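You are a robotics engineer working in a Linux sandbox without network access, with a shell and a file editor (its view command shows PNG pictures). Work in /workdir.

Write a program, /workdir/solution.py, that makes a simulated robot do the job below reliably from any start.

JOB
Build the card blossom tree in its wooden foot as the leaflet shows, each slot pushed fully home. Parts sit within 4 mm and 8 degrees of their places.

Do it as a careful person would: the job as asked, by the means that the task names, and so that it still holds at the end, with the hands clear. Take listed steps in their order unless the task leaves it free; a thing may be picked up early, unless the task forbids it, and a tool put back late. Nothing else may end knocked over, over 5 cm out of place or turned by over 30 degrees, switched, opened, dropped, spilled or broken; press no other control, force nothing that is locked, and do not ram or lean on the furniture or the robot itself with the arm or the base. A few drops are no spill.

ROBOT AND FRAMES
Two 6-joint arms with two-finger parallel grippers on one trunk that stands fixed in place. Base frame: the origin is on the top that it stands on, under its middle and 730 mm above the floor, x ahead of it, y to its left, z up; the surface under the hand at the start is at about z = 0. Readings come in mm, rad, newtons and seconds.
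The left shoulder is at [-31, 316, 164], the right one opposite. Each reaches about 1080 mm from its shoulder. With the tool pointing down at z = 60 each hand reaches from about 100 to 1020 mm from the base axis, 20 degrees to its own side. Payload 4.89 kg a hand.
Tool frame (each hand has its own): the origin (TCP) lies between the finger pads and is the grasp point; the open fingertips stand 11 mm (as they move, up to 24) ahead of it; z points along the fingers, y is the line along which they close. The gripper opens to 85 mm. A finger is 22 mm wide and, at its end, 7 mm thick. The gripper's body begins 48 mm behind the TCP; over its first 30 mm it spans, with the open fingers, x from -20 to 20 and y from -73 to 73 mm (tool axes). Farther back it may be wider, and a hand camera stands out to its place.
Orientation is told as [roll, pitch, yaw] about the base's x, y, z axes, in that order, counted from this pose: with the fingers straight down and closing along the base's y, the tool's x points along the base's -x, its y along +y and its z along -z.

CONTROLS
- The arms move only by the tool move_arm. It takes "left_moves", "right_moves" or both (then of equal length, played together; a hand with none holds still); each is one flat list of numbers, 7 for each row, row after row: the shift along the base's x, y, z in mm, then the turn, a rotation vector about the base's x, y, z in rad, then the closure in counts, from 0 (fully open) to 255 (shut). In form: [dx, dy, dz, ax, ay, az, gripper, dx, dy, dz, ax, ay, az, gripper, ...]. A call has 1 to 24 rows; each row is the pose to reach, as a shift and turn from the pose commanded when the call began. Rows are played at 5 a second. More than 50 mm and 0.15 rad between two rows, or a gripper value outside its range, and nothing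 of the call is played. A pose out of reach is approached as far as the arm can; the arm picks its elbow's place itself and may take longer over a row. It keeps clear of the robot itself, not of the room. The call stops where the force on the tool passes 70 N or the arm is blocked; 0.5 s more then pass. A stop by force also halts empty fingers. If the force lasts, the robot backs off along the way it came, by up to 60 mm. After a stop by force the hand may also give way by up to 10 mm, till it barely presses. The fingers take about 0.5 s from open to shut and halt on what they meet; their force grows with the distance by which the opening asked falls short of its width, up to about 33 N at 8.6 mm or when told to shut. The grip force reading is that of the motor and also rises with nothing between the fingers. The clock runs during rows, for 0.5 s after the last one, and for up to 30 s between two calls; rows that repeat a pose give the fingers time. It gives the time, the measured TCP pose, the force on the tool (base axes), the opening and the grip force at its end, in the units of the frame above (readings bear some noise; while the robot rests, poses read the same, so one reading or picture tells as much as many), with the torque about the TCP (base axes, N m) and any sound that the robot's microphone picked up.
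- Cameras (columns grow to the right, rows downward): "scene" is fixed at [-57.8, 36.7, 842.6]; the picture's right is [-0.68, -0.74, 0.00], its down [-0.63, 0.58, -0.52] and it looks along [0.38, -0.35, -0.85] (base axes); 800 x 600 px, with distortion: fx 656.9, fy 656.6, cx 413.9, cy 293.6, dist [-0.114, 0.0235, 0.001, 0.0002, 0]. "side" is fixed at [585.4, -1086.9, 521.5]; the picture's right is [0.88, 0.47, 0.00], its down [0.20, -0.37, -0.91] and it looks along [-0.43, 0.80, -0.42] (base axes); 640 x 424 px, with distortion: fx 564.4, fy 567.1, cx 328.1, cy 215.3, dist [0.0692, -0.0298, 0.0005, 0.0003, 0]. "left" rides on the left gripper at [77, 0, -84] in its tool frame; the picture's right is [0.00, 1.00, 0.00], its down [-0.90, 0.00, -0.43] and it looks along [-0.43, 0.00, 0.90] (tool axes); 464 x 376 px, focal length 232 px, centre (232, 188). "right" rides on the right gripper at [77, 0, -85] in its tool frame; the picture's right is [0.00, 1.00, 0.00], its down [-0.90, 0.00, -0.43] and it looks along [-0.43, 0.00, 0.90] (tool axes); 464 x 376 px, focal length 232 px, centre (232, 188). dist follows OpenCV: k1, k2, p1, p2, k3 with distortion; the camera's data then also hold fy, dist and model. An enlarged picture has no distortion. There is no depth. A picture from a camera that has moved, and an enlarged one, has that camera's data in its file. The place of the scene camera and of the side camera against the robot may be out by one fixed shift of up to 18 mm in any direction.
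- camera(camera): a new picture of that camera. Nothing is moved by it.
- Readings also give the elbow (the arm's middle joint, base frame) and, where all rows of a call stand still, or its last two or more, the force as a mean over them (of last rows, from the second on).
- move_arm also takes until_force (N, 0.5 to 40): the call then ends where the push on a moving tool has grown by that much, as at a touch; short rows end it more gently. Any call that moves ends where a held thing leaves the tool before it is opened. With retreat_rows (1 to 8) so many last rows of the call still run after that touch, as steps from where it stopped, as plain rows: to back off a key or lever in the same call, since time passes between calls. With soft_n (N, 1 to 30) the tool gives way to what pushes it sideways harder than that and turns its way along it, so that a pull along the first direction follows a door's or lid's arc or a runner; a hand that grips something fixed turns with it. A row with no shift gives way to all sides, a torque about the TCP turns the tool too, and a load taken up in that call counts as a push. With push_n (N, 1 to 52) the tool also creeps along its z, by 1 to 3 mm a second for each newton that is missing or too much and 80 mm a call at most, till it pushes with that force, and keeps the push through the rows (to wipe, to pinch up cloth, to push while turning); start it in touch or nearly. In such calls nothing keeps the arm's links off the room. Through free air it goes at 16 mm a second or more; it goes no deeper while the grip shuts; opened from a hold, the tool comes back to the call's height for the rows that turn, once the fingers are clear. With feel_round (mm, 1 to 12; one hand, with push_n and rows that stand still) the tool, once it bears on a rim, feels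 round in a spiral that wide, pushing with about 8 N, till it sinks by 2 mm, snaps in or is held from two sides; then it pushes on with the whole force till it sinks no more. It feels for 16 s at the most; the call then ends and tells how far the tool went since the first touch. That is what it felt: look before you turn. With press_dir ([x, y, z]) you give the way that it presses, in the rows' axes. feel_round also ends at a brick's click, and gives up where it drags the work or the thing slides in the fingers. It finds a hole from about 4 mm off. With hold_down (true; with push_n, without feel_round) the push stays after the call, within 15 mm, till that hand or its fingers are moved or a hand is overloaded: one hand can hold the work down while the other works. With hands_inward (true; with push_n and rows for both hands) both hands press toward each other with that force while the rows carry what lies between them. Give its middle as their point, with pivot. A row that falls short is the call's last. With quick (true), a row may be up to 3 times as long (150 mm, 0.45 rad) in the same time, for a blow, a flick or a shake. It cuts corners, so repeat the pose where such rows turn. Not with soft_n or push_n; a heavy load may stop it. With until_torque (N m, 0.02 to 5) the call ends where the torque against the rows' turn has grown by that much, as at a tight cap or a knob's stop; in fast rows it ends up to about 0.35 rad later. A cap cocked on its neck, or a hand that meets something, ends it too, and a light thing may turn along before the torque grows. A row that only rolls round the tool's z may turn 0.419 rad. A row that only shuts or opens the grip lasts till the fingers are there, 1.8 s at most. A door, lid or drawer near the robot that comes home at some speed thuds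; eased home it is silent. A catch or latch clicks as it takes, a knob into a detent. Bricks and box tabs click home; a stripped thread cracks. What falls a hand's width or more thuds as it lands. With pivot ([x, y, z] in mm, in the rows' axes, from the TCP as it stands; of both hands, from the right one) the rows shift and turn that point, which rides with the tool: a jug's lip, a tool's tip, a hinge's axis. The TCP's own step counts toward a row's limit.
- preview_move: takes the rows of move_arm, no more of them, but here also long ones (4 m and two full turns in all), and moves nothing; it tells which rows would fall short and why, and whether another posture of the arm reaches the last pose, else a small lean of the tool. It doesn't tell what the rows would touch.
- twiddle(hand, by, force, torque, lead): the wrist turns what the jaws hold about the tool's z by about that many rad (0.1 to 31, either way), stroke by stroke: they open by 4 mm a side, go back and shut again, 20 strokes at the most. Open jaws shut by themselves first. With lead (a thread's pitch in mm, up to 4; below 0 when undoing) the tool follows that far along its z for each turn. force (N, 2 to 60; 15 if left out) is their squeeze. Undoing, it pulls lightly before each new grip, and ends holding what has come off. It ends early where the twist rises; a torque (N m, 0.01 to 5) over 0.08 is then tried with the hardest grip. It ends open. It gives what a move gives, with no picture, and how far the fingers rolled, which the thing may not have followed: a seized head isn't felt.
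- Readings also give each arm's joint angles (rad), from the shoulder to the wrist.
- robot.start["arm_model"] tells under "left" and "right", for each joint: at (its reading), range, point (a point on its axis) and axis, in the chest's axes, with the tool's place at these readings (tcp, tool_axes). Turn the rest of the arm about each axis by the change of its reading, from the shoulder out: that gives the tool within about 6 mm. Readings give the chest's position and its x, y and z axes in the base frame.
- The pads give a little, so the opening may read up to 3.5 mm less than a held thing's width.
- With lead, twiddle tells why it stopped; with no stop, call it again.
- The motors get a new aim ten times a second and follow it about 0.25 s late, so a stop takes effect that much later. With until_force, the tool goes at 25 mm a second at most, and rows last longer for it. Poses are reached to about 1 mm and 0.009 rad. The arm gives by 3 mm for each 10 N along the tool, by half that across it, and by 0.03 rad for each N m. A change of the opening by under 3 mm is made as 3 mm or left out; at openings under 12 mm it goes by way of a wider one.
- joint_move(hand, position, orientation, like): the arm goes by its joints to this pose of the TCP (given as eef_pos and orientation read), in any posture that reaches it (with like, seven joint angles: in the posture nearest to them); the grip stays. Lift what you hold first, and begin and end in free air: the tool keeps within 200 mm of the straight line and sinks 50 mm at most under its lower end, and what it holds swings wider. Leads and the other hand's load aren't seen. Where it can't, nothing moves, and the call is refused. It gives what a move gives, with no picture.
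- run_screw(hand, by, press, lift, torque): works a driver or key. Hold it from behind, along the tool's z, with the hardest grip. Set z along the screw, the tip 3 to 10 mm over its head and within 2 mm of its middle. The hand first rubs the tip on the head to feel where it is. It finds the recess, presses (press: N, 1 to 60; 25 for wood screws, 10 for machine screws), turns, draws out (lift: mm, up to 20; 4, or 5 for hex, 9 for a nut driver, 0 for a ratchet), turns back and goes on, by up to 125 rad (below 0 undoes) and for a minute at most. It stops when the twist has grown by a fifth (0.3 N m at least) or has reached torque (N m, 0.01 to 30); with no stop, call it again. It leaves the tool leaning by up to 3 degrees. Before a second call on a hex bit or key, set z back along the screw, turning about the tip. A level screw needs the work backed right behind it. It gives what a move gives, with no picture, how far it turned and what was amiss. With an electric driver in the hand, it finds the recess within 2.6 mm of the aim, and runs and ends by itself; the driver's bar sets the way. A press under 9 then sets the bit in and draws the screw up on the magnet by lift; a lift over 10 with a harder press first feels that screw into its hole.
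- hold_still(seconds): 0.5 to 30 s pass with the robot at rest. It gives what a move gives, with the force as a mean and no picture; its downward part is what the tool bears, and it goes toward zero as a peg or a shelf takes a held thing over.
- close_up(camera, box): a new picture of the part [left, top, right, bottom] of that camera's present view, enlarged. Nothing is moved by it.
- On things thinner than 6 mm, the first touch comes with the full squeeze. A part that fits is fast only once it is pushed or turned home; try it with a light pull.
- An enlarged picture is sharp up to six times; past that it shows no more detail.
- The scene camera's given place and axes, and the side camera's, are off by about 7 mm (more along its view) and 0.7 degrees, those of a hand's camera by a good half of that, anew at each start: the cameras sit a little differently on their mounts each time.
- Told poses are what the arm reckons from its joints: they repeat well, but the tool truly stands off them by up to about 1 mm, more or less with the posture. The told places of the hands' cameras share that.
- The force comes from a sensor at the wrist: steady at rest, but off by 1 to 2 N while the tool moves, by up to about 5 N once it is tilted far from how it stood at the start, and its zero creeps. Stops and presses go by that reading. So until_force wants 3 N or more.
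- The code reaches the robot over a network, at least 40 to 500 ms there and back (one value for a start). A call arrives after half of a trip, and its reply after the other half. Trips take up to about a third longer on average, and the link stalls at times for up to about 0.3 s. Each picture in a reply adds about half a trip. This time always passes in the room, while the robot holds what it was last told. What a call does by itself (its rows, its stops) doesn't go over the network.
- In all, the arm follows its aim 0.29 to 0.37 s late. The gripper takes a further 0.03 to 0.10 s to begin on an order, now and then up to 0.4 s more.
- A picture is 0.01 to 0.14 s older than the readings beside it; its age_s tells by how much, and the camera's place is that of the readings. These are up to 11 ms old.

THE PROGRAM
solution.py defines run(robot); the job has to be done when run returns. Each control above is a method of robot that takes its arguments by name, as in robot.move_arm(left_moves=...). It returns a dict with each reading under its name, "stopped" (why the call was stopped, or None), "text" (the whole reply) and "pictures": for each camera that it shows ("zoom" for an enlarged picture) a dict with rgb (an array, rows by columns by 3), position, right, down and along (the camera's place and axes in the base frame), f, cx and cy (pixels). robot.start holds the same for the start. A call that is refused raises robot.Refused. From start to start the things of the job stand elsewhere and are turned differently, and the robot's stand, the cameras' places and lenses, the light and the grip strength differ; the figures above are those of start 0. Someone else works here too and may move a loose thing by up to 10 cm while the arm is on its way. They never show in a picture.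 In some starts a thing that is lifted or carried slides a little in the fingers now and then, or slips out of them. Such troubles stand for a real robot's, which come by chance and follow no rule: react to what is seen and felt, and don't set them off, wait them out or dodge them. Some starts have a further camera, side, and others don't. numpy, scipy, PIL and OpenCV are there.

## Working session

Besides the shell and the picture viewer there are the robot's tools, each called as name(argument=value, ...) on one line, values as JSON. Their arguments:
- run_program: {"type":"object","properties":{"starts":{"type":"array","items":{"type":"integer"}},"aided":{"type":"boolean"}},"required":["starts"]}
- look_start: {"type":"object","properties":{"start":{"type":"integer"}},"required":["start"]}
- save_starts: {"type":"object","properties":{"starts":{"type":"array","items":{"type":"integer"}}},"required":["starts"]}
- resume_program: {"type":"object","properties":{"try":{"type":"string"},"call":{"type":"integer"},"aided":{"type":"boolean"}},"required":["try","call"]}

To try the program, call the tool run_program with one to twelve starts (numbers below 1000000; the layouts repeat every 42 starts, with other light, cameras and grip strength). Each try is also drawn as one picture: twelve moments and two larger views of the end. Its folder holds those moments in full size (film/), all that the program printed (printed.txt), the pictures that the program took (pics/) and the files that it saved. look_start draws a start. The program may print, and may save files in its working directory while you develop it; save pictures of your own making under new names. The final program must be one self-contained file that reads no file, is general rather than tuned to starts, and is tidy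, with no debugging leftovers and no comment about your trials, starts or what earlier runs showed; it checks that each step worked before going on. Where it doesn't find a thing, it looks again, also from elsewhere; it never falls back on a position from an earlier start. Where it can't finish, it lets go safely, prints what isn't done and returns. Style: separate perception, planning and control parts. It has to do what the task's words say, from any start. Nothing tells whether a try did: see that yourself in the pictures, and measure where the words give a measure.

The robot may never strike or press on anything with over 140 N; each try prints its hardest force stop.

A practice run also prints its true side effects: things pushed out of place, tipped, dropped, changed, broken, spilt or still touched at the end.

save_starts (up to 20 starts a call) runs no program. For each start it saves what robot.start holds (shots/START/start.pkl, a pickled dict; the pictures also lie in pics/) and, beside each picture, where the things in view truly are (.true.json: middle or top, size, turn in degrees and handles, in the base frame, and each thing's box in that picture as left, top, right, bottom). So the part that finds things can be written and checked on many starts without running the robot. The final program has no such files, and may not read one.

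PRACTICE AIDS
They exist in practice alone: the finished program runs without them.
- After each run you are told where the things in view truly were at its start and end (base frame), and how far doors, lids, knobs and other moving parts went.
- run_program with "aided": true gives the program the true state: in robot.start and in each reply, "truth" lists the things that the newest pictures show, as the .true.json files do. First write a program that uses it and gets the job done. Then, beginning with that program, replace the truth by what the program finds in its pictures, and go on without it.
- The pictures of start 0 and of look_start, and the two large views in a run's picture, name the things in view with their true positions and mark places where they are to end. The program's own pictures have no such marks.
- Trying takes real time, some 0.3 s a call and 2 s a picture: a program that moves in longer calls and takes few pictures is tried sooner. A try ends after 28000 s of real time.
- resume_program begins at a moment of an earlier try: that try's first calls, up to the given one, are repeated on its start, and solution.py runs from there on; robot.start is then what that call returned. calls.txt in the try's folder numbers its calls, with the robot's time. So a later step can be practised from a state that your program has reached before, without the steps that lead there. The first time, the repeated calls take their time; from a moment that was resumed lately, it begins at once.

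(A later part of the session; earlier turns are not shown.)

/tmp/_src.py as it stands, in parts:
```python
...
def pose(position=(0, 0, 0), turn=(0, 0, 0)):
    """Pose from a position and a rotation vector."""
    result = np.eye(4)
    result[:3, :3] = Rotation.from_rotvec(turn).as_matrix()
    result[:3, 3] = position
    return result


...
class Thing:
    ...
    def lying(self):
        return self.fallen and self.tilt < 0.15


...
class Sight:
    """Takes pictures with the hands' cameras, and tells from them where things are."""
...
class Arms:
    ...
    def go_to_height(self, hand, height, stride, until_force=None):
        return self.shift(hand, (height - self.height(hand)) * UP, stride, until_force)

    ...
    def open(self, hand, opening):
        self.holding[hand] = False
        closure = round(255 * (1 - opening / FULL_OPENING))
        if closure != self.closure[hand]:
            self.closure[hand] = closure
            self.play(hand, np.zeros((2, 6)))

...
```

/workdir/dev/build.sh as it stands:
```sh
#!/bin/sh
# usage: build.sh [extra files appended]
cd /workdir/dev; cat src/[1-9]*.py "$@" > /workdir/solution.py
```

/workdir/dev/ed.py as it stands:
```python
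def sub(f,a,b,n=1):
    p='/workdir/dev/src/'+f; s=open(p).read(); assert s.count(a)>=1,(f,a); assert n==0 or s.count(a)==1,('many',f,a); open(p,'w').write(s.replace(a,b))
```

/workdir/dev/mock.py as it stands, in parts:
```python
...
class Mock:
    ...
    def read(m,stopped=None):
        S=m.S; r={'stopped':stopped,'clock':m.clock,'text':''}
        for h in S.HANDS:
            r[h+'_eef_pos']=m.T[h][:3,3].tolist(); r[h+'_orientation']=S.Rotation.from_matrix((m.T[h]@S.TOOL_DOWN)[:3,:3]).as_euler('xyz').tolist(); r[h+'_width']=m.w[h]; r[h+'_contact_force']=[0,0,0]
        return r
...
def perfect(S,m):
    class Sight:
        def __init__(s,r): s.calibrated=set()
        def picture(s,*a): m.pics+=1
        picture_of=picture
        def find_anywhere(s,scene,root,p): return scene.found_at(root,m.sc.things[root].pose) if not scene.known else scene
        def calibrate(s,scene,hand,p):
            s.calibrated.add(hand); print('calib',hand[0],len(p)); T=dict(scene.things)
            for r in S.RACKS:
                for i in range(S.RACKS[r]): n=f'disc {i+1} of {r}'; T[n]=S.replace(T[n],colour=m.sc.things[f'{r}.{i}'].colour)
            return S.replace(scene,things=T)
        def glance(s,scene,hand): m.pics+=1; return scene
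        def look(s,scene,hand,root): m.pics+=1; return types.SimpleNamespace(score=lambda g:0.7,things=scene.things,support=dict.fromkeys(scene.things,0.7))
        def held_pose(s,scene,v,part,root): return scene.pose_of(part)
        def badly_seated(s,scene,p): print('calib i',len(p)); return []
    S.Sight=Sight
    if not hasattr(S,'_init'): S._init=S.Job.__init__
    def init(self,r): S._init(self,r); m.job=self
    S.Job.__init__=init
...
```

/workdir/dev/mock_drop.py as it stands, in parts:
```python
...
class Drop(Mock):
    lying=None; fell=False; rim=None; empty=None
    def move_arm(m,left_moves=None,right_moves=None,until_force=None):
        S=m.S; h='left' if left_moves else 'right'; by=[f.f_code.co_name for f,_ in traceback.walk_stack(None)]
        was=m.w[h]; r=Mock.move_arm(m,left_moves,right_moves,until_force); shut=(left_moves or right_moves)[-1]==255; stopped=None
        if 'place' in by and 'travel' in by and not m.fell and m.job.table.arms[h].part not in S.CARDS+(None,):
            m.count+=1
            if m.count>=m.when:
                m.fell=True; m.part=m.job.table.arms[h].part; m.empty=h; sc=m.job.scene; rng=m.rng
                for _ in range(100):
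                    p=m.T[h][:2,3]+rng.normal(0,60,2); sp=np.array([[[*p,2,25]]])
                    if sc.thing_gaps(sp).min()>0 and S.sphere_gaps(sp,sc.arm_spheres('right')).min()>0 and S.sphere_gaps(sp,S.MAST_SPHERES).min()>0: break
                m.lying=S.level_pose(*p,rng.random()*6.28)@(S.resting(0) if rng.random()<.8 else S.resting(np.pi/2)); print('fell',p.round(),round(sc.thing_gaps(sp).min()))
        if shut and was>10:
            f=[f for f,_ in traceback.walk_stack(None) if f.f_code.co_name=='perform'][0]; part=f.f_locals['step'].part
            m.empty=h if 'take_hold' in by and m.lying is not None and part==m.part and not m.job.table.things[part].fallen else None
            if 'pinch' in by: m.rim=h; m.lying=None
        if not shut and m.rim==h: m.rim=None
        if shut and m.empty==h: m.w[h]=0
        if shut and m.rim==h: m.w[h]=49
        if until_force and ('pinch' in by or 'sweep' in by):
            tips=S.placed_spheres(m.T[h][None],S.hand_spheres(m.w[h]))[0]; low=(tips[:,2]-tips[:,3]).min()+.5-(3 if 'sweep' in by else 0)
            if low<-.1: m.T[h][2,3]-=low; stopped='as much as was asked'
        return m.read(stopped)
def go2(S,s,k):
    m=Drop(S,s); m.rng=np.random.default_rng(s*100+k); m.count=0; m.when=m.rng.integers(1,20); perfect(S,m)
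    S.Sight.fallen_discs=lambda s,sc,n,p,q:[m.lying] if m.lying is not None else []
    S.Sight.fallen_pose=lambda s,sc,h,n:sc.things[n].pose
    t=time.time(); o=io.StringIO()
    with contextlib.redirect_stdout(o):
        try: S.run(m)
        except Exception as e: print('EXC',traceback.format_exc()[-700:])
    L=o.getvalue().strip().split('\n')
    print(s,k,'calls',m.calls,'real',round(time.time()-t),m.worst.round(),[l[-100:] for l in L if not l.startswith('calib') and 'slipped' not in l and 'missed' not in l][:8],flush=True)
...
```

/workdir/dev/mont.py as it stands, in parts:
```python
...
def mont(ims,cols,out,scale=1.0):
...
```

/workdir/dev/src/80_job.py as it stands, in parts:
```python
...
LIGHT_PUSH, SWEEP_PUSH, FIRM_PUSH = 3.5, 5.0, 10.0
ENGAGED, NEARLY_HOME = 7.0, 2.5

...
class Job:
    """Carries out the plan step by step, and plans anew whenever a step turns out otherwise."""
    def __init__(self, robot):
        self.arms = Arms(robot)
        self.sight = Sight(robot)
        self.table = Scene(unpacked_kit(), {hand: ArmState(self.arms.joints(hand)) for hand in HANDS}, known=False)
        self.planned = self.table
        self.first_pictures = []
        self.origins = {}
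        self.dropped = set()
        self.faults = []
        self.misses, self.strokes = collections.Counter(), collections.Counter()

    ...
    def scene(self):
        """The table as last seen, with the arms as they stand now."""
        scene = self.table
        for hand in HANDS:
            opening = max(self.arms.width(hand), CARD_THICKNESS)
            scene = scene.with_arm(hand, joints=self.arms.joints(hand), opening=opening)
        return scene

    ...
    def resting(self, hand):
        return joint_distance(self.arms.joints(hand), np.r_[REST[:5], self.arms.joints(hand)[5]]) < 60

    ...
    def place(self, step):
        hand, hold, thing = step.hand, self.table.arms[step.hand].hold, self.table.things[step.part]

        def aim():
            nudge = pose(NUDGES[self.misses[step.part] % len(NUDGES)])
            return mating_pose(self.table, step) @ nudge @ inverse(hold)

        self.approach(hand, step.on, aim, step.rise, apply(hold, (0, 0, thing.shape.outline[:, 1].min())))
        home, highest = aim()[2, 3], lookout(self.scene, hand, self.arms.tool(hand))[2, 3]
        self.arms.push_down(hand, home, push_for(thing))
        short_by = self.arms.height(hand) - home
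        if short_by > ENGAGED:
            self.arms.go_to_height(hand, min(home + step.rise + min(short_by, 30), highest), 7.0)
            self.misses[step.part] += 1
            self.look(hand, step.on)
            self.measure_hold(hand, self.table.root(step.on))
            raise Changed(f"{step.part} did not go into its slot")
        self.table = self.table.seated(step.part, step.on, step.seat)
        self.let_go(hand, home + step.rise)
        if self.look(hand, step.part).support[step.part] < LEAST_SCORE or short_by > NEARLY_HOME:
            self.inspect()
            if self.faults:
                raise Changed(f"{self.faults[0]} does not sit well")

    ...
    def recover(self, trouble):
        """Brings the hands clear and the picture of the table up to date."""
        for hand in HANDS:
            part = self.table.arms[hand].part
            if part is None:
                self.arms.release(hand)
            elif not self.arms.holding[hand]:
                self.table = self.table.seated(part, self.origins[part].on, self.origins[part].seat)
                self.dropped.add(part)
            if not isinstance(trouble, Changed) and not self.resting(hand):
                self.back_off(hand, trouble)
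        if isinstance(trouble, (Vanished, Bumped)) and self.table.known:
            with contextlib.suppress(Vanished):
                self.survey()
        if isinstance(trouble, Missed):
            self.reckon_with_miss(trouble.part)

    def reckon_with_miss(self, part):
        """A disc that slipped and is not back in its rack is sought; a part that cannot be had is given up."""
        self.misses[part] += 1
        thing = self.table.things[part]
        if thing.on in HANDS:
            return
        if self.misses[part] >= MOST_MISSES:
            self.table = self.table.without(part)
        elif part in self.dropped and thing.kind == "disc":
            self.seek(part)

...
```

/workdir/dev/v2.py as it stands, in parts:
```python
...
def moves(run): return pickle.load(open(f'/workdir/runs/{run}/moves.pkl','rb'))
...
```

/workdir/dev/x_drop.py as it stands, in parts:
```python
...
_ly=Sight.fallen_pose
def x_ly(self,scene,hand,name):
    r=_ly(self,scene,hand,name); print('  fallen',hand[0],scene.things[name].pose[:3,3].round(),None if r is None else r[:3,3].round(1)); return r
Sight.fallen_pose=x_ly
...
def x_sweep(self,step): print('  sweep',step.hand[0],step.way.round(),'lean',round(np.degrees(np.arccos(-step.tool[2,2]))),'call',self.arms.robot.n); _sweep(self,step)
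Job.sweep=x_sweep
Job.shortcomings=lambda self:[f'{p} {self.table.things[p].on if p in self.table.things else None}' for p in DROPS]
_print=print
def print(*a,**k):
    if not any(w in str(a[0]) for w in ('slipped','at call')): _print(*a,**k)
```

```bash
cd /workdir/dev; ./py <<'E'
def sm(run,a,b):
    for m in moves(run):
        if a<=m['n']<=b and 'travel' not in m['by'][:4] or m['r']['stopped'] and a<=m['n']<=b:
            h='left' if 'left_moves' in m['kw'] else 'right' if 'right_moves' in m['kw'] else None; r=m['r']
            if h: print(m['n'],h[0],'<'.join(x for x in m['by'] if x not in('play','follow','send','shift','perform','build'))[:38],r[h+'_eef_pos'],r[h+'_contact_force'],r['left_width'],r['right_width'],(r['stopped'] or '')[-50:])
sm('035_start1',172,200); print(); sm('035_start1',384,425)
E
```

```text
172 r lift<pick [357.0, -87.6, 96.7] [-0.2, -0.1, 0.0] 16.8 2.4 
173 r go_to_height<rise<lift [356.2, -87.8, 216.6] [-0.5, -0.1, 0.1] 16.8 2.4 
177 r go_to_height<rise<back_off [361.8, -401.4, 438.4] [0.0, 0.1, -0.2] 16.8 0.0 
178 r open<take_hold<pick [361.7, -401.4, 438.4] [0.0, -0.1, -0.1] 16.8 16.8 
185 r go_to_height<approach<take_hold [357.0, -87.2, 96.5] [0.0, 0.0, 0.6] 16.8 16.8 
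188 r slide<align<approach [356.9, -88.1, 97.6] [0.3, 0.1, 0.9] 16.8 16.8 
190 r go_to_height<take_hold<pick [357.1, -87.9, 51.9] [0.0, -0.1, 0.8] 16.8 16.8 
191 r open<grip<take_hold<pick [357.0, -87.9, 51.8] [0.0, -0.4, 0.7] 16.8 2.0 
193 r lift<pick [356.9, -87.9, 96.7] [-0.2, -0.1, 0.1] 16.8 2.0 
194 r go_to_height<rise<lift [357.1, -88.1, 216.8] [-0.2, -0.1, 0.3] 16.8 2.0 
199 r go_to_height<approach<place [361.1, -401.8, 198.6] [-0.1, 0.2, 0.5] 16.8 2.0 

384 l slide<align<approach [417.8, -411.1, 69.2] [0.3, -0.3, 0.6] 58.0 16.8 
386 l go_to_height<pinch [417.4, -410.7, 25.6] [-0.2, -0.1, 0.6] 58.0 16.8 
387 l go_to_height<pinch [417.4, -410.9, 19.0] [0.0, -0.4, 1.3] 58.0 16.8 es on the row's line, as far along as the tool got
388 l pinch [417.5, -410.9, 20.1] [-0.1, -0.4, 0.7] 58.0 16.8 
389 l open<grip<pinch [417.4, -410.8, 21.0] [-0.1, -0.1, 3.3] 50.0 16.8 
391 l lift<pinch [418.3, -411.2, 69.3] [0.3, 0.0, 0.1] 50.0 16.8 
392 l go_to_height<rise<lift [418.4, -411.1, 80.3] [0.4, -0.1, 0.3] 50.0 16.8 
404 r travel<go_to<take_over [81.8, -150.8, 472.5] [-0.1, 0.0, 0.4] 0.0 16.8 e tool; the commanded pose is now the measured one
405 l go_to_height<rise<back_off [219.9, -175.9, 421.0] [5.6, -1.6, -3.8] 0.0 16.8 
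406 r go_to_height<rise<back_off [81.9, -151.1, 592.1] [-0.3, 0.0, 0.1] 0.0 16.8 
407 l open<pinch [219.9, -175.9, 420.9] [5.8, -1.5, -4.0] 58.5 16.8 
418 l go_to_height<approach<pinch [418.3, -410.2, 69.1] [0.6, -0.5, 0.3] 58.5 16.8 
423 l go_to_height<rise<back_off [418.2, -410.3, 78.9] [0.3, -0.3, -0.2] 58.5 16.8 
```

```bash
cd /workdir/dev; ./py <<'E'
for m in moves('035_start1'):
    r=m['r']
    if 388<=m['n']<=405: print(m['n'],r['clock'],r['left_eef_pos'],np.round(r['left_orientation'],1),r['left_width'],r['left_grip_force'],r['right_eef_pos'])
for m in moves('035_start1'):
    r=m['r']
    if m['n'] in (170,171,190,191,192,193,199) or 201<m['n']<211: print(m['n'],m['by'][3:5],r['clock'],r['right_eef_pos'],r['right_contact_force'],r['right_width'],r['right_grip_force'])
L=[e for e in log('035_start1') if 160<e['n']<215]
print([(e['n'],e['by'][:3]) for e in L])
mont([e['path'] for e in L if 'look' in e['by']],4,'/tmp/a.png')
E
```

```text
388 768.1 [417.5, -410.9, 20.1] [-0.  -0.  -2.9] 58.0 0.0 [-154.1, -318.5, 651.0]
389 769.6 [417.4, -410.8, 21.0] [-0.  -0.  -2.9] 50.0 19.8 [-154.1, -318.5, 651.1]
390 770.8 [417.4, -410.9, 21.0] [-0.  -0.  -2.9] 50.0 20.0 [-154.1, -318.5, 651.1]
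391 773.3 [418.3, -411.2, 69.3] [-0.  -0.  -2.9] 50.0 19.8 [-154.1, -318.5, 651.0]
392 774.6 [418.4, -411.1, 80.3] [-0.  -0.  -2.9] 50.0 19.7 [-154.1, -318.5, 651.0]
394 778.5 [353.9, -173.0, 483.3] [ 0.  -0.  -2.9] 50.0 19.4 [-154.1, -318.5, 651.1]
396 782.2 [102.7, 186.5, 651.0] [-0.   0.  -3.1] 50.0 19.7 [-154.1, -318.5, 651.1]
398 786.8 [219.8, -175.8, 301.1] [-1.6 -0.7 -1.6] 50.0 19.5 [-154.1, -318.5, 651.0]
400 791.2 [219.7, -175.7, 301.1] [-1.6 -0.7 -1.6] 50.0 19.5 [-72.4, -197.7, 576.4]
402 795.5 [219.7, -175.7, 301.1] [-1.6 -0.7 -1.6] 50.0 19.8 [66.5, -150.0, 483.8]
404 797.1 [219.7, -175.7, 301.1] [-1.6 -0.7 -1.6] 0.0 16.7 [81.8, -150.8, 472.5]
405 800.6 [219.9, -175.9, 421.0] [-1.6 -0.7 -1.6] 0.0 15.7 [81.8, -151.0, 472.3]
170 ['grip', 'take_hold'] 335.6 [356.6, -87.4, 51.5] [-0.2, -0.1, 0.6] 2.4 14.3
171 ['pick', 'perform'] 336.9 [356.6, -87.4, 51.5] [-0.1, 0.0, 0.6] 2.4 14.3
190 ['go_to_height', 'take_hold'] 384.5 [357.1, -87.9, 51.9] [0.0, -0.1, 0.8] 16.8 0.0
191 ['grip', 'take_hold'] 386.0 [357.0, -87.9, 51.8] [0.0, -0.4, 0.7] 2.0 13.2
192 ['pick', 'perform'] 387.3 [357.0, -87.9, 51.8] [0.0, -0.2, 0.7] 2.0 14.0
193 ['lift', 'pick'] 389.6 [356.9, -87.9, 96.7] [-0.2, -0.1, 0.1] 2.0 13.3
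199 ['go_to_height', 'approach'] 403.8 [361.1, -401.8, 198.6] [-0.1, 0.2, 0.5] 2.0 13.6
202 ['slide', 'align'] 407.0 [360.5, -402.5, 198.7] [-0.1, 0.2, 0.8] 2.0 13.3
203 ['place', 'perform'] 408.2 [360.5, -402.5, 198.7] [-0.2, 0.0, 0.5] 2.0 14.0
204 ['go_to_height', 'push_down'] 410.3 [360.3, -402.5, 182.1] [-0.1, -0.2, 0.6] 2.0 13.9
205 ['go_to_height', 'push_down'] 415.8 [360.8, -402.5, 149.6] [-0.2, 0.1, 0.5] 2.0 13.7
206 ['release', 'let_go'] 417.3 [360.8, -402.5, 149.6] [-0.4, 0.0, 0.5] 16.8 0.0
207 ['go_to_height', 'let_go'] 419.4 [360.4, -402.0, 198.9] [-0.2, 0.1, 0.3] 16.8 0.1
208 ['perform', 'build'] 420.6 [360.3, -402.0, 198.7] [-0.1, 0.0, 0.2] 16.8 0.1
[(163, ['glance', 'approach', 'take_hold']), (166, ['picture_of', 'look', 'look']), (184, ['glance', 'approach', 'take_hold']), (187, ['picture_of', 'look', 'look']), (198, ['glance', 'approach', 'place']), (201, ['picture_of', 'look', 'look']), (209, ['picture_of', 'look', 'look'])]
```

View /tmp/a.png

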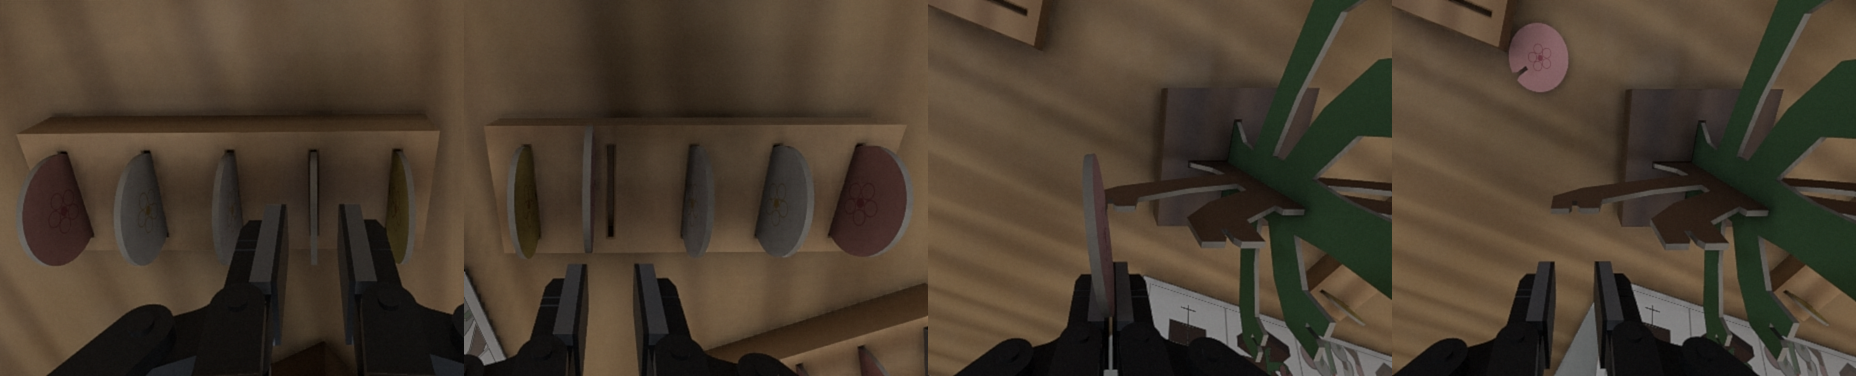

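```bash
cd /workdir; cat runs/0[23]*/printed.txt | grep -oE '\b[lr]-?[0-9]+\.[0-9]' | sed 's/^[lr]//' | sort -g | awk '{printf "%d\n", ($1<0)?$1-0.5:$1+0.5}' | uniq -c | tr '\n' ';'; grep -lE '\b[lr]-[2-9]\.[0-9]' runs/0[23]*/printed.txt | xargs grep -oE '\b[lr]-[2-9]\.[0-9][^ ]* [^ ]* [^ ]* [^ ]*'
```

```text
      1 -4;      2 -2;     57 -1;    189 0;     14 1;      7 2;      3 3;      3 4;      4 5;      6 6;      1 7;      1 9;     12 12;      7 13;      2 15;      1 18;      1 19;      2 36;      1 38;      2 86;      3 87;      1 89;      1 103;r-4.2 [3 views ['disc
```

```bash
cd /workdir/dev; python - <<'E'
from ed import sub
sub('80_job.py','''        if short_by > ENGAGED:
            self.arms.go_to_height(hand, min(home + step.rise + min(short_by, 30), highest), 7.0)''','''        if not PAST_HOME < short_by <= ENGAGED:
            self.arms.go_to_height(hand, min(home + step.rise + np.clip(short_by, 0, 30), highest), 7.0)''')
sub('80_job.py','ENGAGED, NEARLY_HOME = 7.0, 2.5','ENGAGED, NEARLY_HOME, PAST_HOME = 7.0, 2.5, -3.2')
sub('80_job.py','''        self.dropped = set()
''','')
sub('80_job.py','''                self.dropped.add(part)
''','')
sub('80_job.py','''        """A disc that slipped and is not back in its rack is sought; a part that cannot be had is given up."""''','''        """A disc that was carried and is not in its place is sought; a part that cannot be had is given up."""''')
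sub('80_job.py','elif part in self.dropped and','elif part in self.origins and')
s=open('x_drop.py').read()
s=s.replace('''def x_ly(self,scene,hand,name):
    r=_ly(self,scene,hand,name); print('  fallen',hand[0],scene.things[name].pose[:3,3].round(),None if r is None else r[:3,3].round(1)); return r''','''def x_ly(self,scene,name,pictures):
    r=_ly(self,scene,name,pictures)
    if r is None: NONE.append(1)
    else: print('  fallen',len(NONE),scene.things[name].pose[:3,3].round(),r[:3,3].round(),round(np.degrees(np.arccos(min(1,abs(r[2,1])))))); NONE.clear()
    return r
NONE=[]''')
s=s.replace('''Job.sweep=x_sweep
''','''Job.sweep=x_sweep
_topple=Job.topple
def x_topple(self,step): print('  topple',step.hand[0],step.way.round(),'call',self.arms.robot.n); _topple(self,step)
Job.topple=x_topple
MOST_MISSES=4
''')
open('x_drop.py','w').write(s)
s=open('mock_drop.py').read()
s=s.replace("S.Sight.fallen_pose=lambda s,sc,h,n:sc.things[n].pose","S.Sight.fallen_pose=lambda s,sc,n,p:sc.things[n].pose").replace("(S.resting(0) if rng.random()<.8 else S.resting(np.pi/2))","S.resting(rng.choice([0,.5,1.1,np.pi/2]))").replace("def move_arm(m,left_moves=None,right_moves=None,until_force=None):","def move_arm(m,left_moves=None,right_moves=None,until_force=None,**o):").replace("print('fell',p.round(),","print('fell',m.lying[:3,3].round(),")
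open('mock_drop.py','w').write(s)
E
export OMP_NUM_THREADS=1 OPENBLAS_NUM_THREADS=1
timeout 550 python mock_drop.py 13.0 13.1 2.0 7.0 9.0 9.1 > /tmp/md1.txt 2>/dev/null & timeout 550 python mock_drop.py 1.0 3.0 6.0 8.0 8.1 > /tmp/md2.txt 2>/dev/null; wait; cat /tmp/md1.txt /tmp/md2.txt
```

```text
13 0 calls 758 real 188 [12. 23. 23.] ['Setback: short did not go into its slot.', 'Setback: short did not go into its slot.', 'Setback: short did not go into its slot.', 'Setback: short did not go into its slot.', 'Setback: short did not go into its slot.', 'Setback: short did not go into its slot.', 'Setback: short did not go into its slot.', 'Setback: short did not go into its slot.']
13 1 calls 758 real 192 [12. 23. 23.] ['Setback: short did not go into its slot.', 'Setback: short did not go into its slot.', 'Setback: short did not go into its slot.', 'Setback: short did not go into its slot.', 'Setback: short did not go into its slot.', 'Setback: short did not go into its slot.', 'Setback: short did not go into its slot.', 'Setback: short did not go into its slot.']
1 0 calls 980 real 264 [23. 28. 23.] ['Setback: short did not go into its slot.', 'Setback: short did not go into its slot.', 'Setback: short did not go into its slot.', 'Setback: short did not go into its slot.', 'Setback: short did not go into its slot.', 'Setback: short did not go into its slot.', 'Setback: short did not go into its slot.', 'Setback: short did not go into its slot.']
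3 0 calls 682 real 174 [25. 22. 23.] ['Setback: short did not go into its slot.', 'Setback: short did not go into its slot.', 'Setback: short did not go into its slot.', 'Setback: short did not go into its slot.', 'Setback: short did not go into its slot.', 'Setback: short did not go into its slot.', 'Setback: short did not go into its slot.', 'Setback: short did not go into its slot.']
```

```bash
cd /workdir/dev; sed -i 's/^    S.Sight=Sight$/    S.Sight=Sight; S.Arms.push_down=lambda a,h,home,f: a.go_to_height(h,home,3.)/' mock.py
export OMP_NUM_THREADS=1 OPENBLAS_NUM_THREADS=1
timeout 550 python mock_drop.py 13.0 13.1 2.0 7.0 9.0 9.1 > /tmp/md1.txt 2>/dev/null & timeout 550 python mock_drop.py 1.0 3.0 6.0 8.0 8.1 > /tmp/md2.txt 2>/dev/null; wait; cut -c1-260 /tmp/md1.txt /tmp/md2.txt
```

```text
13 0 calls 477 real 19 [ 8. 15. 51.] ['fell [127. -68.  25.] 17', 'The tree is built.']
13 1 calls 448 real 17 [24.  7. 49.] ['fell [ 276. -166.    2.] 24', 'The tree is built.']
2 0 calls 524 real 21 [16.  6. 48.] ['fell [ 342. -251.   23.] 31', 'The tree is built.']
7 0 calls 474 real 19 [22.  5. 42.] ['fell [ 444. -192.   13.] 0', 'The tree is built.']
9 0 calls 486 real 14 [23.  4. 46.] ['fell [ 263. -245.    2.] 28', 'The tree is built.']
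9 1 calls 515 real 18 [23. 18. 46.] ['fell [219. -43.  23.] 11', 'The tree is built.']
1 0 calls 506 real 16 [18.  5. 49.] ['fell [ 393. -191.   25.] 20', 'The tree is built.']
3 0 calls 407 real 15 [22. 19. 45.] ['fell [ 210. -391.   23.] 25', 'Not done: a tip of the tall card lacks its pink disc.']
6 0 calls 409 real 22 [23. 20. 37.] ['fell [ 402. -266.    2.] 8', 'Not done: a tip of the tall card lacks its pink disc.']
8 0 calls 492 real 34 [17. 18. 37.] ['fell [ 426. -289.   13.] 38', 'The tree is built.']
8 1 calls 508 real 32 [17.  3. 37.] ['fell [ 360. -411.    2.] 24', 'The tree is built.']
```

```bash
cd /workdir/dev; ./build.sh x_log.py x_drop.py; python -c "import ast;ast.parse(open('/workdir/solution.py').read())"
```

```text
(no output)
```

run_program(starts=[1,2,8,9,15,20])

```text
start 1: the program ran to its end; ended at 1471 s after 669 calls; force stops 0; side effects: none; picture: runs/036_start1/film.png
truly, at the start (base frame, mm): tree foot middle [304.0, -311.0, 16.0], turned 22.0 degrees; short trunk card middle [201.0, -545.0, 93.0], turned -87.0 degrees; tall trunk card middle [271.0, -540.0, 113.0], turned -87.0 degrees; blossom disc middle [241.0, -84.0, 35.0], turned -100.0 degrees; blossom disc middle [279.0, -91.0, 35.0], turned -100.0 degrees; blossom disc middle [316.0, -98.0, 35.0], turned -100.0 degrees; blossom disc middle [353.0, -105.0, 35.0], turned -100.0 degrees; blossom disc middle [391.0, -112.0, 35.0], turned -100.0 degrees; blossom disc middle [178.0, 36.0, 35.0], turned -77.0 degrees; blossom disc middle [215.0, 44.0, 35.0], turned -77.0 degrees; blossom disc middle [252.0, 53.0, 35.0], turned -77.0 degrees; blossom disc middle [289.0, 61.0, 35.0], turned -77.0 degrees; leaflet middle [548.0, -108.0, 133.0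], turned -89.0 degrees; middle post middle [375.0, 142.0, 72.0], turned 90.0 degrees; blossom rack middle [316.0, -98.0, 12.0], turned -100.0 degrees; trunk stand middle [235.0, -542.0, 15.0], turned -87.0 degrees
truly, at the end (base frame, mm): tree foot middle [304.0, -311.0, 16.0], turned 22.0 degrees; short trunk card middle [304.0, -311.0, 95.0], turned -67.0 degrees; tall trunk card middle [304.0, -311.0, 115.0], turned -158.0 degrees; blossom disc middle [255.0, -241.0, 25.0], turned 90.0 degrees; blossom disc middle [279.0, -91.0, 35.0], turned -100.0 degrees; blossom disc middle [316.0, -98.0, 35.0], turned -100.0 degrees; blossom disc middle [344.0, -408.0, 137.0], turned 23.0 degrees; blossom disc middle [391.0, -111.0, 35.0], turned -100.0 degrees; blossom disc middle [177.0, 36.0, 35.0], turned -77.0 degrees; blossom disc middle [207.0, -351.0, 137.0], turned -67.0 degrees; blossom disc middle [263.0, -215.0, 137.0], turned -157.0 degrees; blossom disc middle [289.0, 61.0, 35.0], turned -77.0 degrees
  drop at [ 402. -277.  281.] call 182
Setback: the hand missed disc 4 of rack5.
  fallen 0 [ 410. -211.    2.] [ 410. -210.    2.] 0
  pinch 50.0
Setback: the hand missed disc 4 of rack5.
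  fallen 0 [ 330. -164.    2.] [ 331. -163.    2.] 0
  pinch 0.0
Setback: the hand missed disc 4 of rack5.
  fallen 0 [ 338. -164.    1.] [ 338. -164.    2.] 0
  pinch 50.0
  drop at [279. -52. 266.] call 419
Setback: the hand missed disc 3 of rack4.
  fallen 0 [278. -43.   2.] [279. -39.  14.] 31
  sweep l [32. 13.  0.] lean 0 call 466
  fallen 0 [312. -26.   2.] [278. -39.   2.] 0
  sweep l [32. 13.  0.] lean 0 call 487
  fallen 0 [310. -26.   2.] [305. -25.   2.] 0
  pinch 50.0
  drop at [ 240. -250.  297.] call 589
Setback: the hand missed disc 1 of rack5.
  fallen 0 [ 255. -241.   25.] [ 255. -241.   25.] 90
Stopping: enough.
Not done: disc 4 of rack5 short; disc 3 of rack4 short; disc 1 of rack5 None.
l-0.1/0.7 r0.1/0.7 r-1.6/0.7 l-0.9/0.7 l-0.7
min score 0.11 calls 669 real 1948 clock 1470.5

start 2: the program ran to its end; ended at 1164 s after 542 calls; force stops 0; side effects: roll white was pushed out of place; picture: runs/036_start2/film.png
truly, at the start (base frame, mm): tree foot middle [205.0, -332.0, 16.0], turned -21.0 degrees; short trunk card middle [279.0, -546.0, 93.0], turned -90.0 degrees; tall trunk card middle [349.0, -545.0, 113.0], turned -90.0 degrees; blossom disc middle [74.0, -174.0, 35.0], turned -74.0 degrees; blossom disc middle [110.0, -164.0, 35.0], turned -74.0 degrees; blossom disc middle [147.0, -154.0, 35.0], turned -74.0 degrees; blossom disc middle [184.0, -143.0, 35.0], turned -74.0 degrees; blossom disc middle [220.0, -133.0, 35.0], turned -74.0 degrees; blossom disc middle [296.0, -92.0, 35.0], turned -78.0 degrees; blossom disc middle [333.0, -84.0, 35.0], turned -78.0 degrees; blossom disc middle [370.0, -76.0, 35.0], turned -78.0 degrees; blossom disc middle [407.0, -68.0, 35.0], turned -78.0 degrees; leaflet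 middle [508.0, -371.0, 133.0], turned -84.0 degrees; blossom rack middle [351.0, -80.0, 12.0], turned -78.0 degrees; middle post middle [325.0, 93.0, 72.0], turned 90.0 degrees; brass collar middle [320.0, 163.0, 8.0], turned 90.0 degrees
truly, at the end (base frame, mm): tree foot middle [220.0, -294.0, 16.0], turned -1.0 degrees; short trunk card middle [220.0, -295.0, 95.0], turned -1.0 degrees; tall trunk card middle [220.0, -295.0, 115.0], turned 89.0 degrees; blossom disc middle [74.0, -174.0, 35.0], turned -74.0 degrees; blossom disc middle [110.0, -164.0, 35.0], turned -74.0 degrees; blossom disc middle [147.0, -154.0, 35.0], turned -74.0 degrees; blossom disc middle [182.0, -165.0, 49.0], turned -77.0 degrees; blossom disc middle [220.0, -133.0, 35.0], turned -74.0 degrees; blossom disc middle [295.0, -92.0, 35.0], turned -78.0 degrees; blossom disc middle [325.0, -100.0, 49.0], turned -94.0 degrees; blossom disc middle [325.0, -296.0, 137.0], turned 89.0 degrees; blossom disc middle [406.0, -68.0, 35.0], turned -78.0 degrees
  drop at [ 375. -200.  270.] call 223
  held disc 3 of rack4 [ -1.7  -0.1  -0.1  -0.  -17.7   0. ]
Setback: disc 3 of rack4 did not go into its slot.
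  drop at [ 308. -141.  236.] call 307
Setback: the hand missed disc 2 of rack4.
  fallen 0 [ 327. -100.   25.] [333. -86.  24.] 71
  drop at [ 150. -223.  281.] call 366
Setback: the hand missed disc 4 of rack5.
  fallen 1 [155. 242.   2.] [153. 242.   2.] 0
  pinch 49.6
Setback: the hand missed disc 4 of rack5.
Setback: the hand missed disc 4 of rack5.
Setback: the hand missed disc 4 of rack5.
Setback: the hand missed disc 4 of rack5.
Stopping: there is no way to go on.
Not done: disc 3 of rack4 short; disc 2 of rack4 None; disc 4 of rack5 None.
l0.1/0.7 drag:foot r-0.2/0.7 l12.5* l-0.5/0.7
min score 0.39 calls 542 real 1599 clock 1163.6

start 8: the program ran to its end; ended at 1558 s after 633 calls; force stops 0; side effects: none; picture: runs/036_start8/film.png
truly, at the start (base frame, mm): tree foot middle [241.0, -356.0, 16.0], turned 25.0 degrees; short trunk card middle [345.0, -622.0, 93.0], turned -82.0 degrees; tall trunk card middle [414.0, -611.0, 113.0], turned -82.0 degrees; blossom disc middle [236.0, -137.0, 35.0], turned -116.0 degrees; blossom disc middle [270.0, -154.0, 35.0], turned -116.0 degrees; blossom disc middle [304.0, -171.0, 35.0], turned -116.0 degrees; blossom disc middle [338.0, -187.0, 35.0], turned -116.0 degrees; blossom disc middle [373.0, -204.0, 35.0], turned -116.0 degrees; blossom disc middle [275.0, -5.0, 35.0], turned -106.0 degrees; blossom disc middle [312.0, -16.0, 35.0], turned -106.0 degrees; blossom disc middle [349.0, -26.0, 35.0], turned -106.0 degrees; blossom disc middle [385.0, -36.0, 35.0], turned -106.0 degrees; leaflet middle [577.0, -175.0, 133.0], turned -85.0 degrees; middle post middle [375.0, 93.0, 72.0], turned 90.0 degrees; blossom rack middle [330.0, -21.0, 12.0], turned -106.0 degrees;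 blossom rack middle [304.0, -171.0, 12.0], turned -116.0 degrees
truly, at the end (base frame, mm): tree foot middle [278.0, -339.0, 16.0], turned 45.0 degrees; short trunk card middle [278.0, -339.0, 95.0], turned 135.0 degrees; tall trunk card middle [278.0, -339.0, 115.0], turned -135.0 degrees; blossom disc middle [248.0, -153.0, 38.0], turned -118.0 degrees; blossom disc middle [271.0, -154.0, 35.0], turned -116.0 degrees; blossom disc middle [304.0, -171.0, 35.0], turned -116.0 degrees; blossom disc middle [353.0, -413.0, 137.0], turned 45.0 degrees; blossom disc middle [373.0, -205.0, 35.0], turned -116.0 degrees; blossom disc middle [276.0, -5.0, 35.0], turned -106.0 degrees; blossom disc middle [204.0, -265.0, 137.0], turned 45.0 degrees; blossom disc middle [383.0, -182.0, 49.0], turned -176.0 degrees; blossom disc middle [385.0, -36.0, 35.0], turned -106.0 degrees
  drop at [299. -96. 249.] call 214
Setback: the hand missed disc 3 of rack4.
  fallen 0 [ 292. -100.    2.] [293. -99.   2.] 0
  sweep l [35.  0.  0.] lean 0 call 261
  fallen 0 [328. -99.   2.] [ 324. -101.    2.] 0
  pinch 50.0
Setback: the hand missed disc 3 of rack4.
  fallen 0 [189. -54.   2.] [190. -54.   2.] 0
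  pinch 50.0
  drop at [ 385. -222.  264.] call 431
Setback: the hand missed disc 2 of rack4.
  fallen 0 [462. -23.  23.] [479. -29.  22.] 62
  drop at [ 295. -231.  267.] call 521
Setback: the hand missed disc 5 of rack5.
  fallen 0 [462. -19.  22.] [486. -37.  24.] 75
Stopping: enough.
Not done: disc 3 of rack4 short; disc 2 of rack4 None; disc 5 of rack5 None.
r2.7* [3 views []] drag:foot l-0.0/0.7 l-0.5/0.7 l-0.5
min score 0.11 calls 633 real 2024 clock 1558.0

start 9: the program ran to its end; ended at 923 s after 473 calls; force stops 0; side effects: none; picture: runs/036_start9/film.png
truly, at the start (base frame, mm): tree foot middle [332.0, -148.0, 16.0], turned -17.0 degrees; short trunk card middle [307.0, -472.0, 93.0], turned -87.0 degrees; tall trunk card middle [377.0, -469.0, 113.0], turned -87.0 degrees; blossom disc middle [115.0, 28.0, 35.0], turned -91.0 degrees; blossom disc middle [153.0, 27.0, 35.0], turned -91.0 degrees; blossom disc middle [191.0, 27.0, 35.0], turned -91.0 degrees; blossom disc middle [229.0, 26.0, 35.0], turned -91.0 degrees; blossom disc middle [267.0, 25.0, 35.0], turned -91.0 degrees; blossom disc middle [283.0, 163.0, 35.0], turned -97.0 degrees; blossom disc middle [321.0, 159.0, 35.0], turned -97.0 degrees; blossom disc middle [358.0, 154.0, 35.0], turned -97.0 degrees; blossom disc middle [396.0, 150.0, 35.0], turned -97.0 degrees; middle post middle [375.0, 243.0, 72.0], turned 90.0 degrees; leaflet middle [564.0, -24.0, 133.0], turned -94.0 degrees; blossom rack middle [340.0, 157.0, 12.0], turned -97.0 degrees; brass collar middle [370.0, 313.0, 8.0], turned 90.0 degrees
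truly, at the end (base frame, mm): tree foot middle [332.0, -148.0, 16.0], turned -17.0 degrees; short trunk card middle [332.0, -149.0, 95.0], turned 73.0 degrees; tall trunk card middle [332.0, -148.0, 115.0], turned 163.0 degrees; blossom disc middle [116.0, 28.0, 35.0], turned -91.0 degrees; blossom disc middle [153.0, 27.0, 35.0], turned -91.0 degrees; blossom disc middle [191.0, 27.0, 35.0], turned -91.0 degrees; blossom disc middle [363.0, -48.0, 137.0], turned -17.0 degrees; blossom disc middle [267.0, 25.0, 35.0], turned -91.0 degrees; blossom disc middle [284.0, 163.0, 35.0], turned -97.0 degrees; blossom disc middle [310.0, 155.0, 25.0], turned -101.0 degrees; blossom disc middle [339.0, 144.0, 27.0], turned -107.0 degrees; blossom disc middle [397.0, 150.0, 35.0], turned -96.0 degrees
  drop at [333. 106. 243.] call 185
Setback: the hand missed disc 3 of rack4.
  fallen 0 [468.  29.  24.] [480.  15.  22.] 63
  drop at [365.  88. 250.] call 271
Setback: the hand missed disc 2 of rack4.
  fallen 0 [467.  24.  24.] [483.  14.  25.] 69
  drop at [292. -24. 273.] call 354
Setback: the hand missed disc 4 of rack5.
  fallen 0 [309. -27.   2.] [309. -27.   2.] 0
  pinch 49.9
Stopping: enough.
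Not done: disc 3 of rack4 None; disc 2 of rack4 None; disc 4 of rack5 short.
r0.1/0.7 r-0.1/0.7 r0.4
min score 0.56 calls 473 real 1381 clock 922.7

start 15: the program ran to its end; ended at 1061 s after 506 calls; force stops 0; side effects: none; picture: runs/036_start15/film.png
truly, at the start (base frame, mm): tree foot middle [357.0, -18.0, 16.0], turned -152.0 degrees; short trunk card middle [190.0, -282.0, 93.0], turned -62.0 degrees; tall trunk card middle [252.0, -249.0, 113.0], turned -62.0 degrees; blossom disc middle [243.0, 116.0, 35.0], turned -89.0 degrees; blossom disc middle [281.0, 117.0, 35.0], turned -89.0 degrees; blossom disc middle [319.0, 118.0, 35.0], turned -89.0 degrees; blossom disc middle [357.0, 119.0, 35.0], turned -89.0 degrees; blossom disc middle [395.0, 120.0, 35.0], turned -89.0 degrees; blossom disc middle [178.0, 220.0, 35.0], turned -77.0 degrees; blossom disc middle [215.0, 228.0, 35.0], turned -77.0 degrees; blossom disc middle [253.0, 237.0, 35.0], turned -77.0 degrees; blossom disc middle [290.0, 245.0, 35.0], turned -77.0 degrees; leaflet middle [579.0, -31.0, 133.0], turned -85.0 degrees; leaflet middle [574.0, 583.0, 133.0], turned -90.0 degrees; middle post middle [375.0, 343.0, 72.0], turned 90.0 degrees; disc roll middle [375.0, 492.0, 24.0], turned 90.0 degrees
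truly, at the end (base frame, mm): tree foot middle [357.0, -18.0, 16.0], turned -152.0 degrees; short trunk card middle [356.0, -18.0, 95.0], turned -62.0 degrees; tall trunk card middle [356.0, -18.0, 115.0], turned -152.0 degrees; blossom disc middle [282.0, 83.0, 24.0], turned -34.0 degrees; blossom disc middle [281.0, 117.0, 35.0], turned -89.0 degrees; blossom disc middle [319.0, 118.0, 35.0], turned -89.0 degrees; blossom disc middle [441.0, 28.0, 1.0], turned 92.0 degrees; blossom disc middle [395.0, 120.0, 35.0], turned -88.0 degrees; blossom disc middle [382.0, -66.0, 177.0], turned -152.0 degrees; blossom disc middle [212.0, 228.0, 35.0], turned -77.0 degrees; blossom disc middle [234.0, 225.0, 38.0], turned -77.0 degrees; blossom disc middle [287.0, 245.0, 35.0], turned -77.0 degrees
  drop at [298. 181. 262.] call 196
Setback: the hand missed disc 3 of rack4.
  fallen 2 [471.  59.  20.] [488.  27.  22.] 66
Setback: the hand missed disc 2 of rack4.
Setback: the hand missed disc 2 of rack4.
Setback: the hand missed disc 2 of rack4.
Setback: the hand missed disc 2 of rack4.
  drop at [403.  40. 276.] call 329
Setback: the hand missed disc 2 of rack5.
  fallen 0 [418.  54.   1.] [417.  54.   1.] 0
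  sweep r [ 25. -25.   0.] lean 34 call 376
  fallen 0 [441.  29.   1.] [441.  30.   2.] 0
  drop at [331.  38. 288.] call 426
Setback: the hand missed disc 5 of rack5.
  fallen 0 [442.  30.   1.] [440.  30.   2.] 0
Stopping: enough.
Not done: disc 3 of rack4 None; disc 2 of rack5 None; disc 5 of rack5 None.
l-0.2/0.6 l2.7* [4 views []] l0.9
min score 0.6 calls 506 real 1375 clock 1061.0

start 20: the program ran to its end; ended at 1504 s after 690 calls; force stops 0; side effects: none; picture: runs/036_start20/film.png
truly, at the start (base frame, mm): tree foot middle [364.0, -454.0, 16.0], turned 60.0 degrees; short trunk card middle [134.0, -649.0, 93.0], turned -85.0 degrees; tall trunk card middle [204.0, -643.0, 113.0], turned -85.0 degrees; blossom disc middle [240.0, -316.0, 35.0], turned -89.0 degrees; blossom disc middle [278.0, -315.0, 35.0], turned -89.0 degrees; blossom disc middle [316.0, -315.0, 35.0], turned -89.0 degrees; blossom disc middle [354.0, -314.0, 35.0], turned -89.0 degrees; blossom disc middle [392.0, -314.0, 35.0], turned -89.0 degrees; blossom disc middle [330.0, -151.0, 35.0], turned -120.0 degrees; blossom disc middle [363.0, -170.0, 35.0], turned -120.0 degrees; blossom disc middle [396.0, -189.0, 35.0], turned -120.0 degrees; blossom disc middle [429.0, -207.0, 35.0], turned -120.0 degrees; middle post middle [375.0, -58.0, 72.0], turned 90.0 degrees; brass collar middle [370.0, 13.0, 8.0], turned 90.0 degrees; disc roll middle [375.0, 92.0, 24.0], turned 90.0 degrees; blossom rack middle [379.0, -179.0, 12.0], turned -120.0 degrees
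truly, at the end (base frame, mm): tree foot middle [364.0, -454.0, 16.0], turned 60.0 degrees; short trunk card middle [364.0, -455.0, 95.0], turned 61.0 degrees; tall trunk card middle [364.0, -454.0, 115.0], turned -30.0 degrees; blossom disc middle [313.0, -546.0, 137.0], turned 150.0 degrees; blossom disc middle [278.0, -315.0, 35.0], turned -89.0 degrees; blossom disc middle [316.0, -315.0, 35.0], turned -89.0 degrees; blossom disc middle [106.0, -544.0, 1.0], turned -103.0 degrees; blossom disc middle [392.0, -314.0, 35.0], turned -89.0 degrees; blossom disc middle [331.0, -151.0, 35.0], turned -120.0 degrees; blossom disc middle [416.0, -363.0, 137.0], turned 151.0 degrees; blossom disc middle [379.0, -261.0, 25.0], turned -125.0 degrees; blossom disc middle [430.0, -208.0, 35.0], turned -120.0 degrees
  held short [ 9.3  0.2 -2.1 -0.1 -3.7 -0.2]
Setback: short did not go into its slot.
  drop at [ 379. -238.  237.] call 214
  held disc 3 of rack4 [  0.6  -0.1 -20.4  -0.2  36.7  -0. ]
Setback: disc 3 of rack4 did not go into its slot.
  drop at [ 335. -541.  316.] call 300
Setback: the hand missed disc 2 of rack5.
  fallen 0 [ 106. -547.    2.] [ 148. -584.   24.] 61
  topple r [  3. -74.   0.] call 347
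Setback: the hand missed disc 2 of rack5.
  fallen 1 [ 105. -547.    1.] [ 140. -585.   24.] 59
  topple r [ 12. -75.   0.] call 407
Setback: the hand missed disc 2 of rack5.
  fallen 2 [ 106. -547.    2.] [ 107. -544.    2.] 0
  drop at [ 409. -280.  279.] call 494
Setback: the hand missed disc 2 of rack4.
  fallen 0 [ 403. -269.    2.] [ 401. -266.   18.] 31
  sweep l [-55.  23.   0.] lean 0 call 547
Setback: the left arm fell short of its aim.
  sweep r [-55.  23.   0.] lean 0 call 556
  fallen 0 [ 346. -243.    2.] [ 354. -237.    2.] 0
  pinch 49.9
Setback: the hand missed disc 2 of rack4.
  fallen 1 [ 105. -546.    2.] [ 107. -544.    2.] 0
Stopping: enough.
Not done: disc 3 of rack4 short; disc 2 of rack5 None; disc 2 of rack4 None.
r21.7* r1.1/0.7 r-0.0/0.7 l33.3 l-0.1/0.7 r-0.5
min score 0.14 calls 690 real 1983 clock 1504.3
```

```bash
cd /workdir; grep -A1 -B1 "slipped" runs/0[12]*/printed.txt runs/03[01]*/printed.txt | cut -c1-150 | head -40; cd dev; ./py <<'E'
for run in ('036_start1','036_start8','036_start20','036_start9','036_start2','035_start7','035_start13','035_start8','035_start1'):
    M=moves(run); hand=None
    for i,m in enumerate(M):
        r=m['r']
        if 'pinch' in m['by'] and 'grip' in m['by'] and m['kind']=='move_arm':
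            hand='left' if 'left_moves' in m['kw'] else 'right'; t0=r['clock']; out=f"{run[1:]} {m['n']} {hand[0]} z{M[i-2]['r'][hand+'_eef_pos'][2]} {M[i-1]['r'][hand+'_eef_pos'][2]} {r[hand+'_eef_pos'][2]} f{r[hand+'_contact_force'][2]} w{r[hand+'_width']} g{r[hand+'_grip_force']}"
        elif hand and ('release' in m['by'] and 'take_over' in m['by'] or r[hand+'_width']<45):
            print(out,'OK' if 'release' in m['by'] else 'LOST',round(r['clock']-t0),[x for x in m['by'] if x not in('send','play','follow')][:3],list(m['kw'])[0][0],np.round(r[hand+'_orientation'],1),r[hand+'_eef_pos'][2]); hand=None
E
```

```text
runs/014_start11/printed.txt-199s l Pick rack5.0; LOST at [212.   -1.7 108.7] [('short', [315.0, -150.0, 95.0], -93.0, 0), ('tall ', [314.0, -150.0, 1
runs/014_start11/printed.txt:trouble: the part slipped out of the left hand
runs/014_start11/printed.txt-225s l Pick rack5.0; 240s l Place rack5.0   insert False -0.3 [-0.2 -1.4  3.2]
--
runs/018_start20/printed.txt-  File "solution.py", line 1083, in play
runs/018_start20/printed.txt:    raise Lost(f"the part slipped out of the {hand} hand")
runs/018_start20/printed.txt:<run_path>.Lost: the part slipped out of the right hand
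--
runs/030_start157/printed.txt-  at call 678 Place left disc 4 of rack4
runs/030_start157/printed.txt:Setback: the part slipped out of the left hand.
runs/030_start157/printed.txt-  at call 694 Pick left disc 4 of rack4
--
runs/030_start157/printed.txt-  at call 790 Pick left disc 2 of rack5
runs/030_start157/printed.txt:Setback: the part slipped out of the left hand.
runs/030_start157/printed.txt-Not done: a tip of the tall card lacks its white disc.
--
runs/030_start166/printed.txt-  at call 269 Pick left disc 4 of rack5
runs/030_start166/printed.txt:Setback: the part slipped out of the left hand.
runs/030_start166/printed.txt-  held disc 4 of rack5 [ 0.8 -0.1  1.2 -0.   9.1  0.1]
--
runs/030_start166/printed.txt-  at call 341 Pick left disc 1 of rack5
runs/030_start166/printed.txt:Setback: the part slipped out of the left hand.
runs/030_start166/printed.txt-  at call 438 Pick left disc 1 of rack4
runs/030_start166/printed.txt:Setback: the part slipped out of the left hand.
runs/030_start166/printed.txt-The tree is built.
--
runs/030_start46/printed.txt-  at call 356 Pick left disc 3 of rack5
runs/030_start46/printed.txt:Setback: the part slipped out of the left hand.
runs/030_start46/printed.txt-The tree is built.
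--
runs/030_start61/printed.txt-  at call 350 Place left disc 1 of rack4
runs/030_start61/printed.txt:Setback: the part slipped out of the left hand.
runs/030_start61/printed.txt-  at call 368 Pick left disc 1 of rack4
--
runs/031_start166/printed.txt-  at call 530 Pick left disc 2 of rack5
runs/031_start166/printed.txt:Setback: the part slipped out of the left hand.
runs/031_start166/printed.txt-  held disc 2 of rack5 [-2.  -0.   0.4 -0.1  2.3  0.1]
--
runs/031_start46/printed.txt-  at call 399 Pick left disc 4 of rack4
runs/031_start46/printed.txt:Setback: the part slipped out of the left hand.
36_start1 251 l z19.2 20.2 21.1 f2.5 w50.0 g19.8 LOST 12 ['travel', 'go_to', 'take_over'] l [-1.4 -1.6  0.7] 420.3
36_start1 311 l z19.0 20.1 25.8 f13.9 w0.0 g10.1 LOST 1 ['pause', 'grip', 'pinch'] s [0.  0.  1.5] 25.8
36_start1 357 l z18.9 20.1 20.7 f3.0 w50.0 g19.8 OK 34 ['open', 'release', 'take_over'] l [-1.6 -0.7 -1.6] 299.8
36_start1 530 r z19.5 20.4 21.4 f3.9 w50.0 g19.8 OK 37 ['open', 'release', 'take_over'] r [-1.6 -0.7 -2.4] 299.6
36_start8 302 r z19.2 20.2 21.0 f2.8 w50.0 g34.8 LOST 11 ['travel', 'go_to', 'take_over'] r [ 0.7 -0.4  1.8] 197.0
36_start8 374 r z19.4 20.3 20.8 f3.8 w50.0 g35.1 OK 38 ['open', 'release', 'take_over'] r [ 1.6 -0.7  0.8] 299.0
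36_start20 604 l z19.1 20.1 21.3 f3.3 w49.9 g33.0 LOST 7 ['shift', 'go_to_height', 'rise'] l [-0.  -0.   0.9] 190.3
36_start9 417 l z19.5 20.5 21.2 f3.7 w49.9 g42.3 OK 33 ['open', 'release', 'take_over'] l [ 1.6  0.7 -3.1] 299.5
35_start7 258 l z19.4 20.6 21.3 f3.2 w50.0 g35.0 OK 36 ['open', 'release', 'take_over'] l [ 1.6 -0.7  1.6] 300.3
35_start7 391 l z19.4 20.3 21.2 f2.9 w50.0 g34.4 OK 28 ['open', 'release', 'take_over'] l [-2.  -1.6  0.4] 300.8
35_start7 518 r z19.4 20.6 21.3 f4.5 w50.0 g34.3 OK 32 ['open', 'release', 'take_over'] r [ 1.6 -0.7  0.8] 298.9
35_start13 240 r z19.0 20.0 20.9 f2.5 w49.9 g33.8 OK 48 ['open', 'release', 'take_over'] r [ 1.6 -0.7  1.6] 299.6
35_start13 527 l z19.5 20.4 21.3 f3.5 w49.9 g34.1 LOST 4 ['shift', 'lift', 'pinch'] l [-0.  0. -2.] 70.2
35_start13 547 l z19.2 20.4 21.1 f3.4 w49.9 g33.6 OK 36 ['open', 'release', 'take_over'] l [-1.6 -1.   0.8] 299.7
35_start8 255 r z19.2 20.1 21.0 f3.4 w50.0 g34.7 OK 35 ['open', 'release', 'take_over'] r [1.6 1.2 0.8] 299.4
35_start1 389 l z19.0 20.1 21.0 f3.3 w50.0 g19.8 LOST 28 ['travel', 'go_to', 'take_over'] r [-1.6 -0.7 -1.6] 301.1
35_start1 462 l z19.2 20.1 20.9 f2.8 w50.0 g20.1 OK 38 ['open', 'release', 'take_over'] l [ 1.6 -0.7  1.6] 300.0
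```

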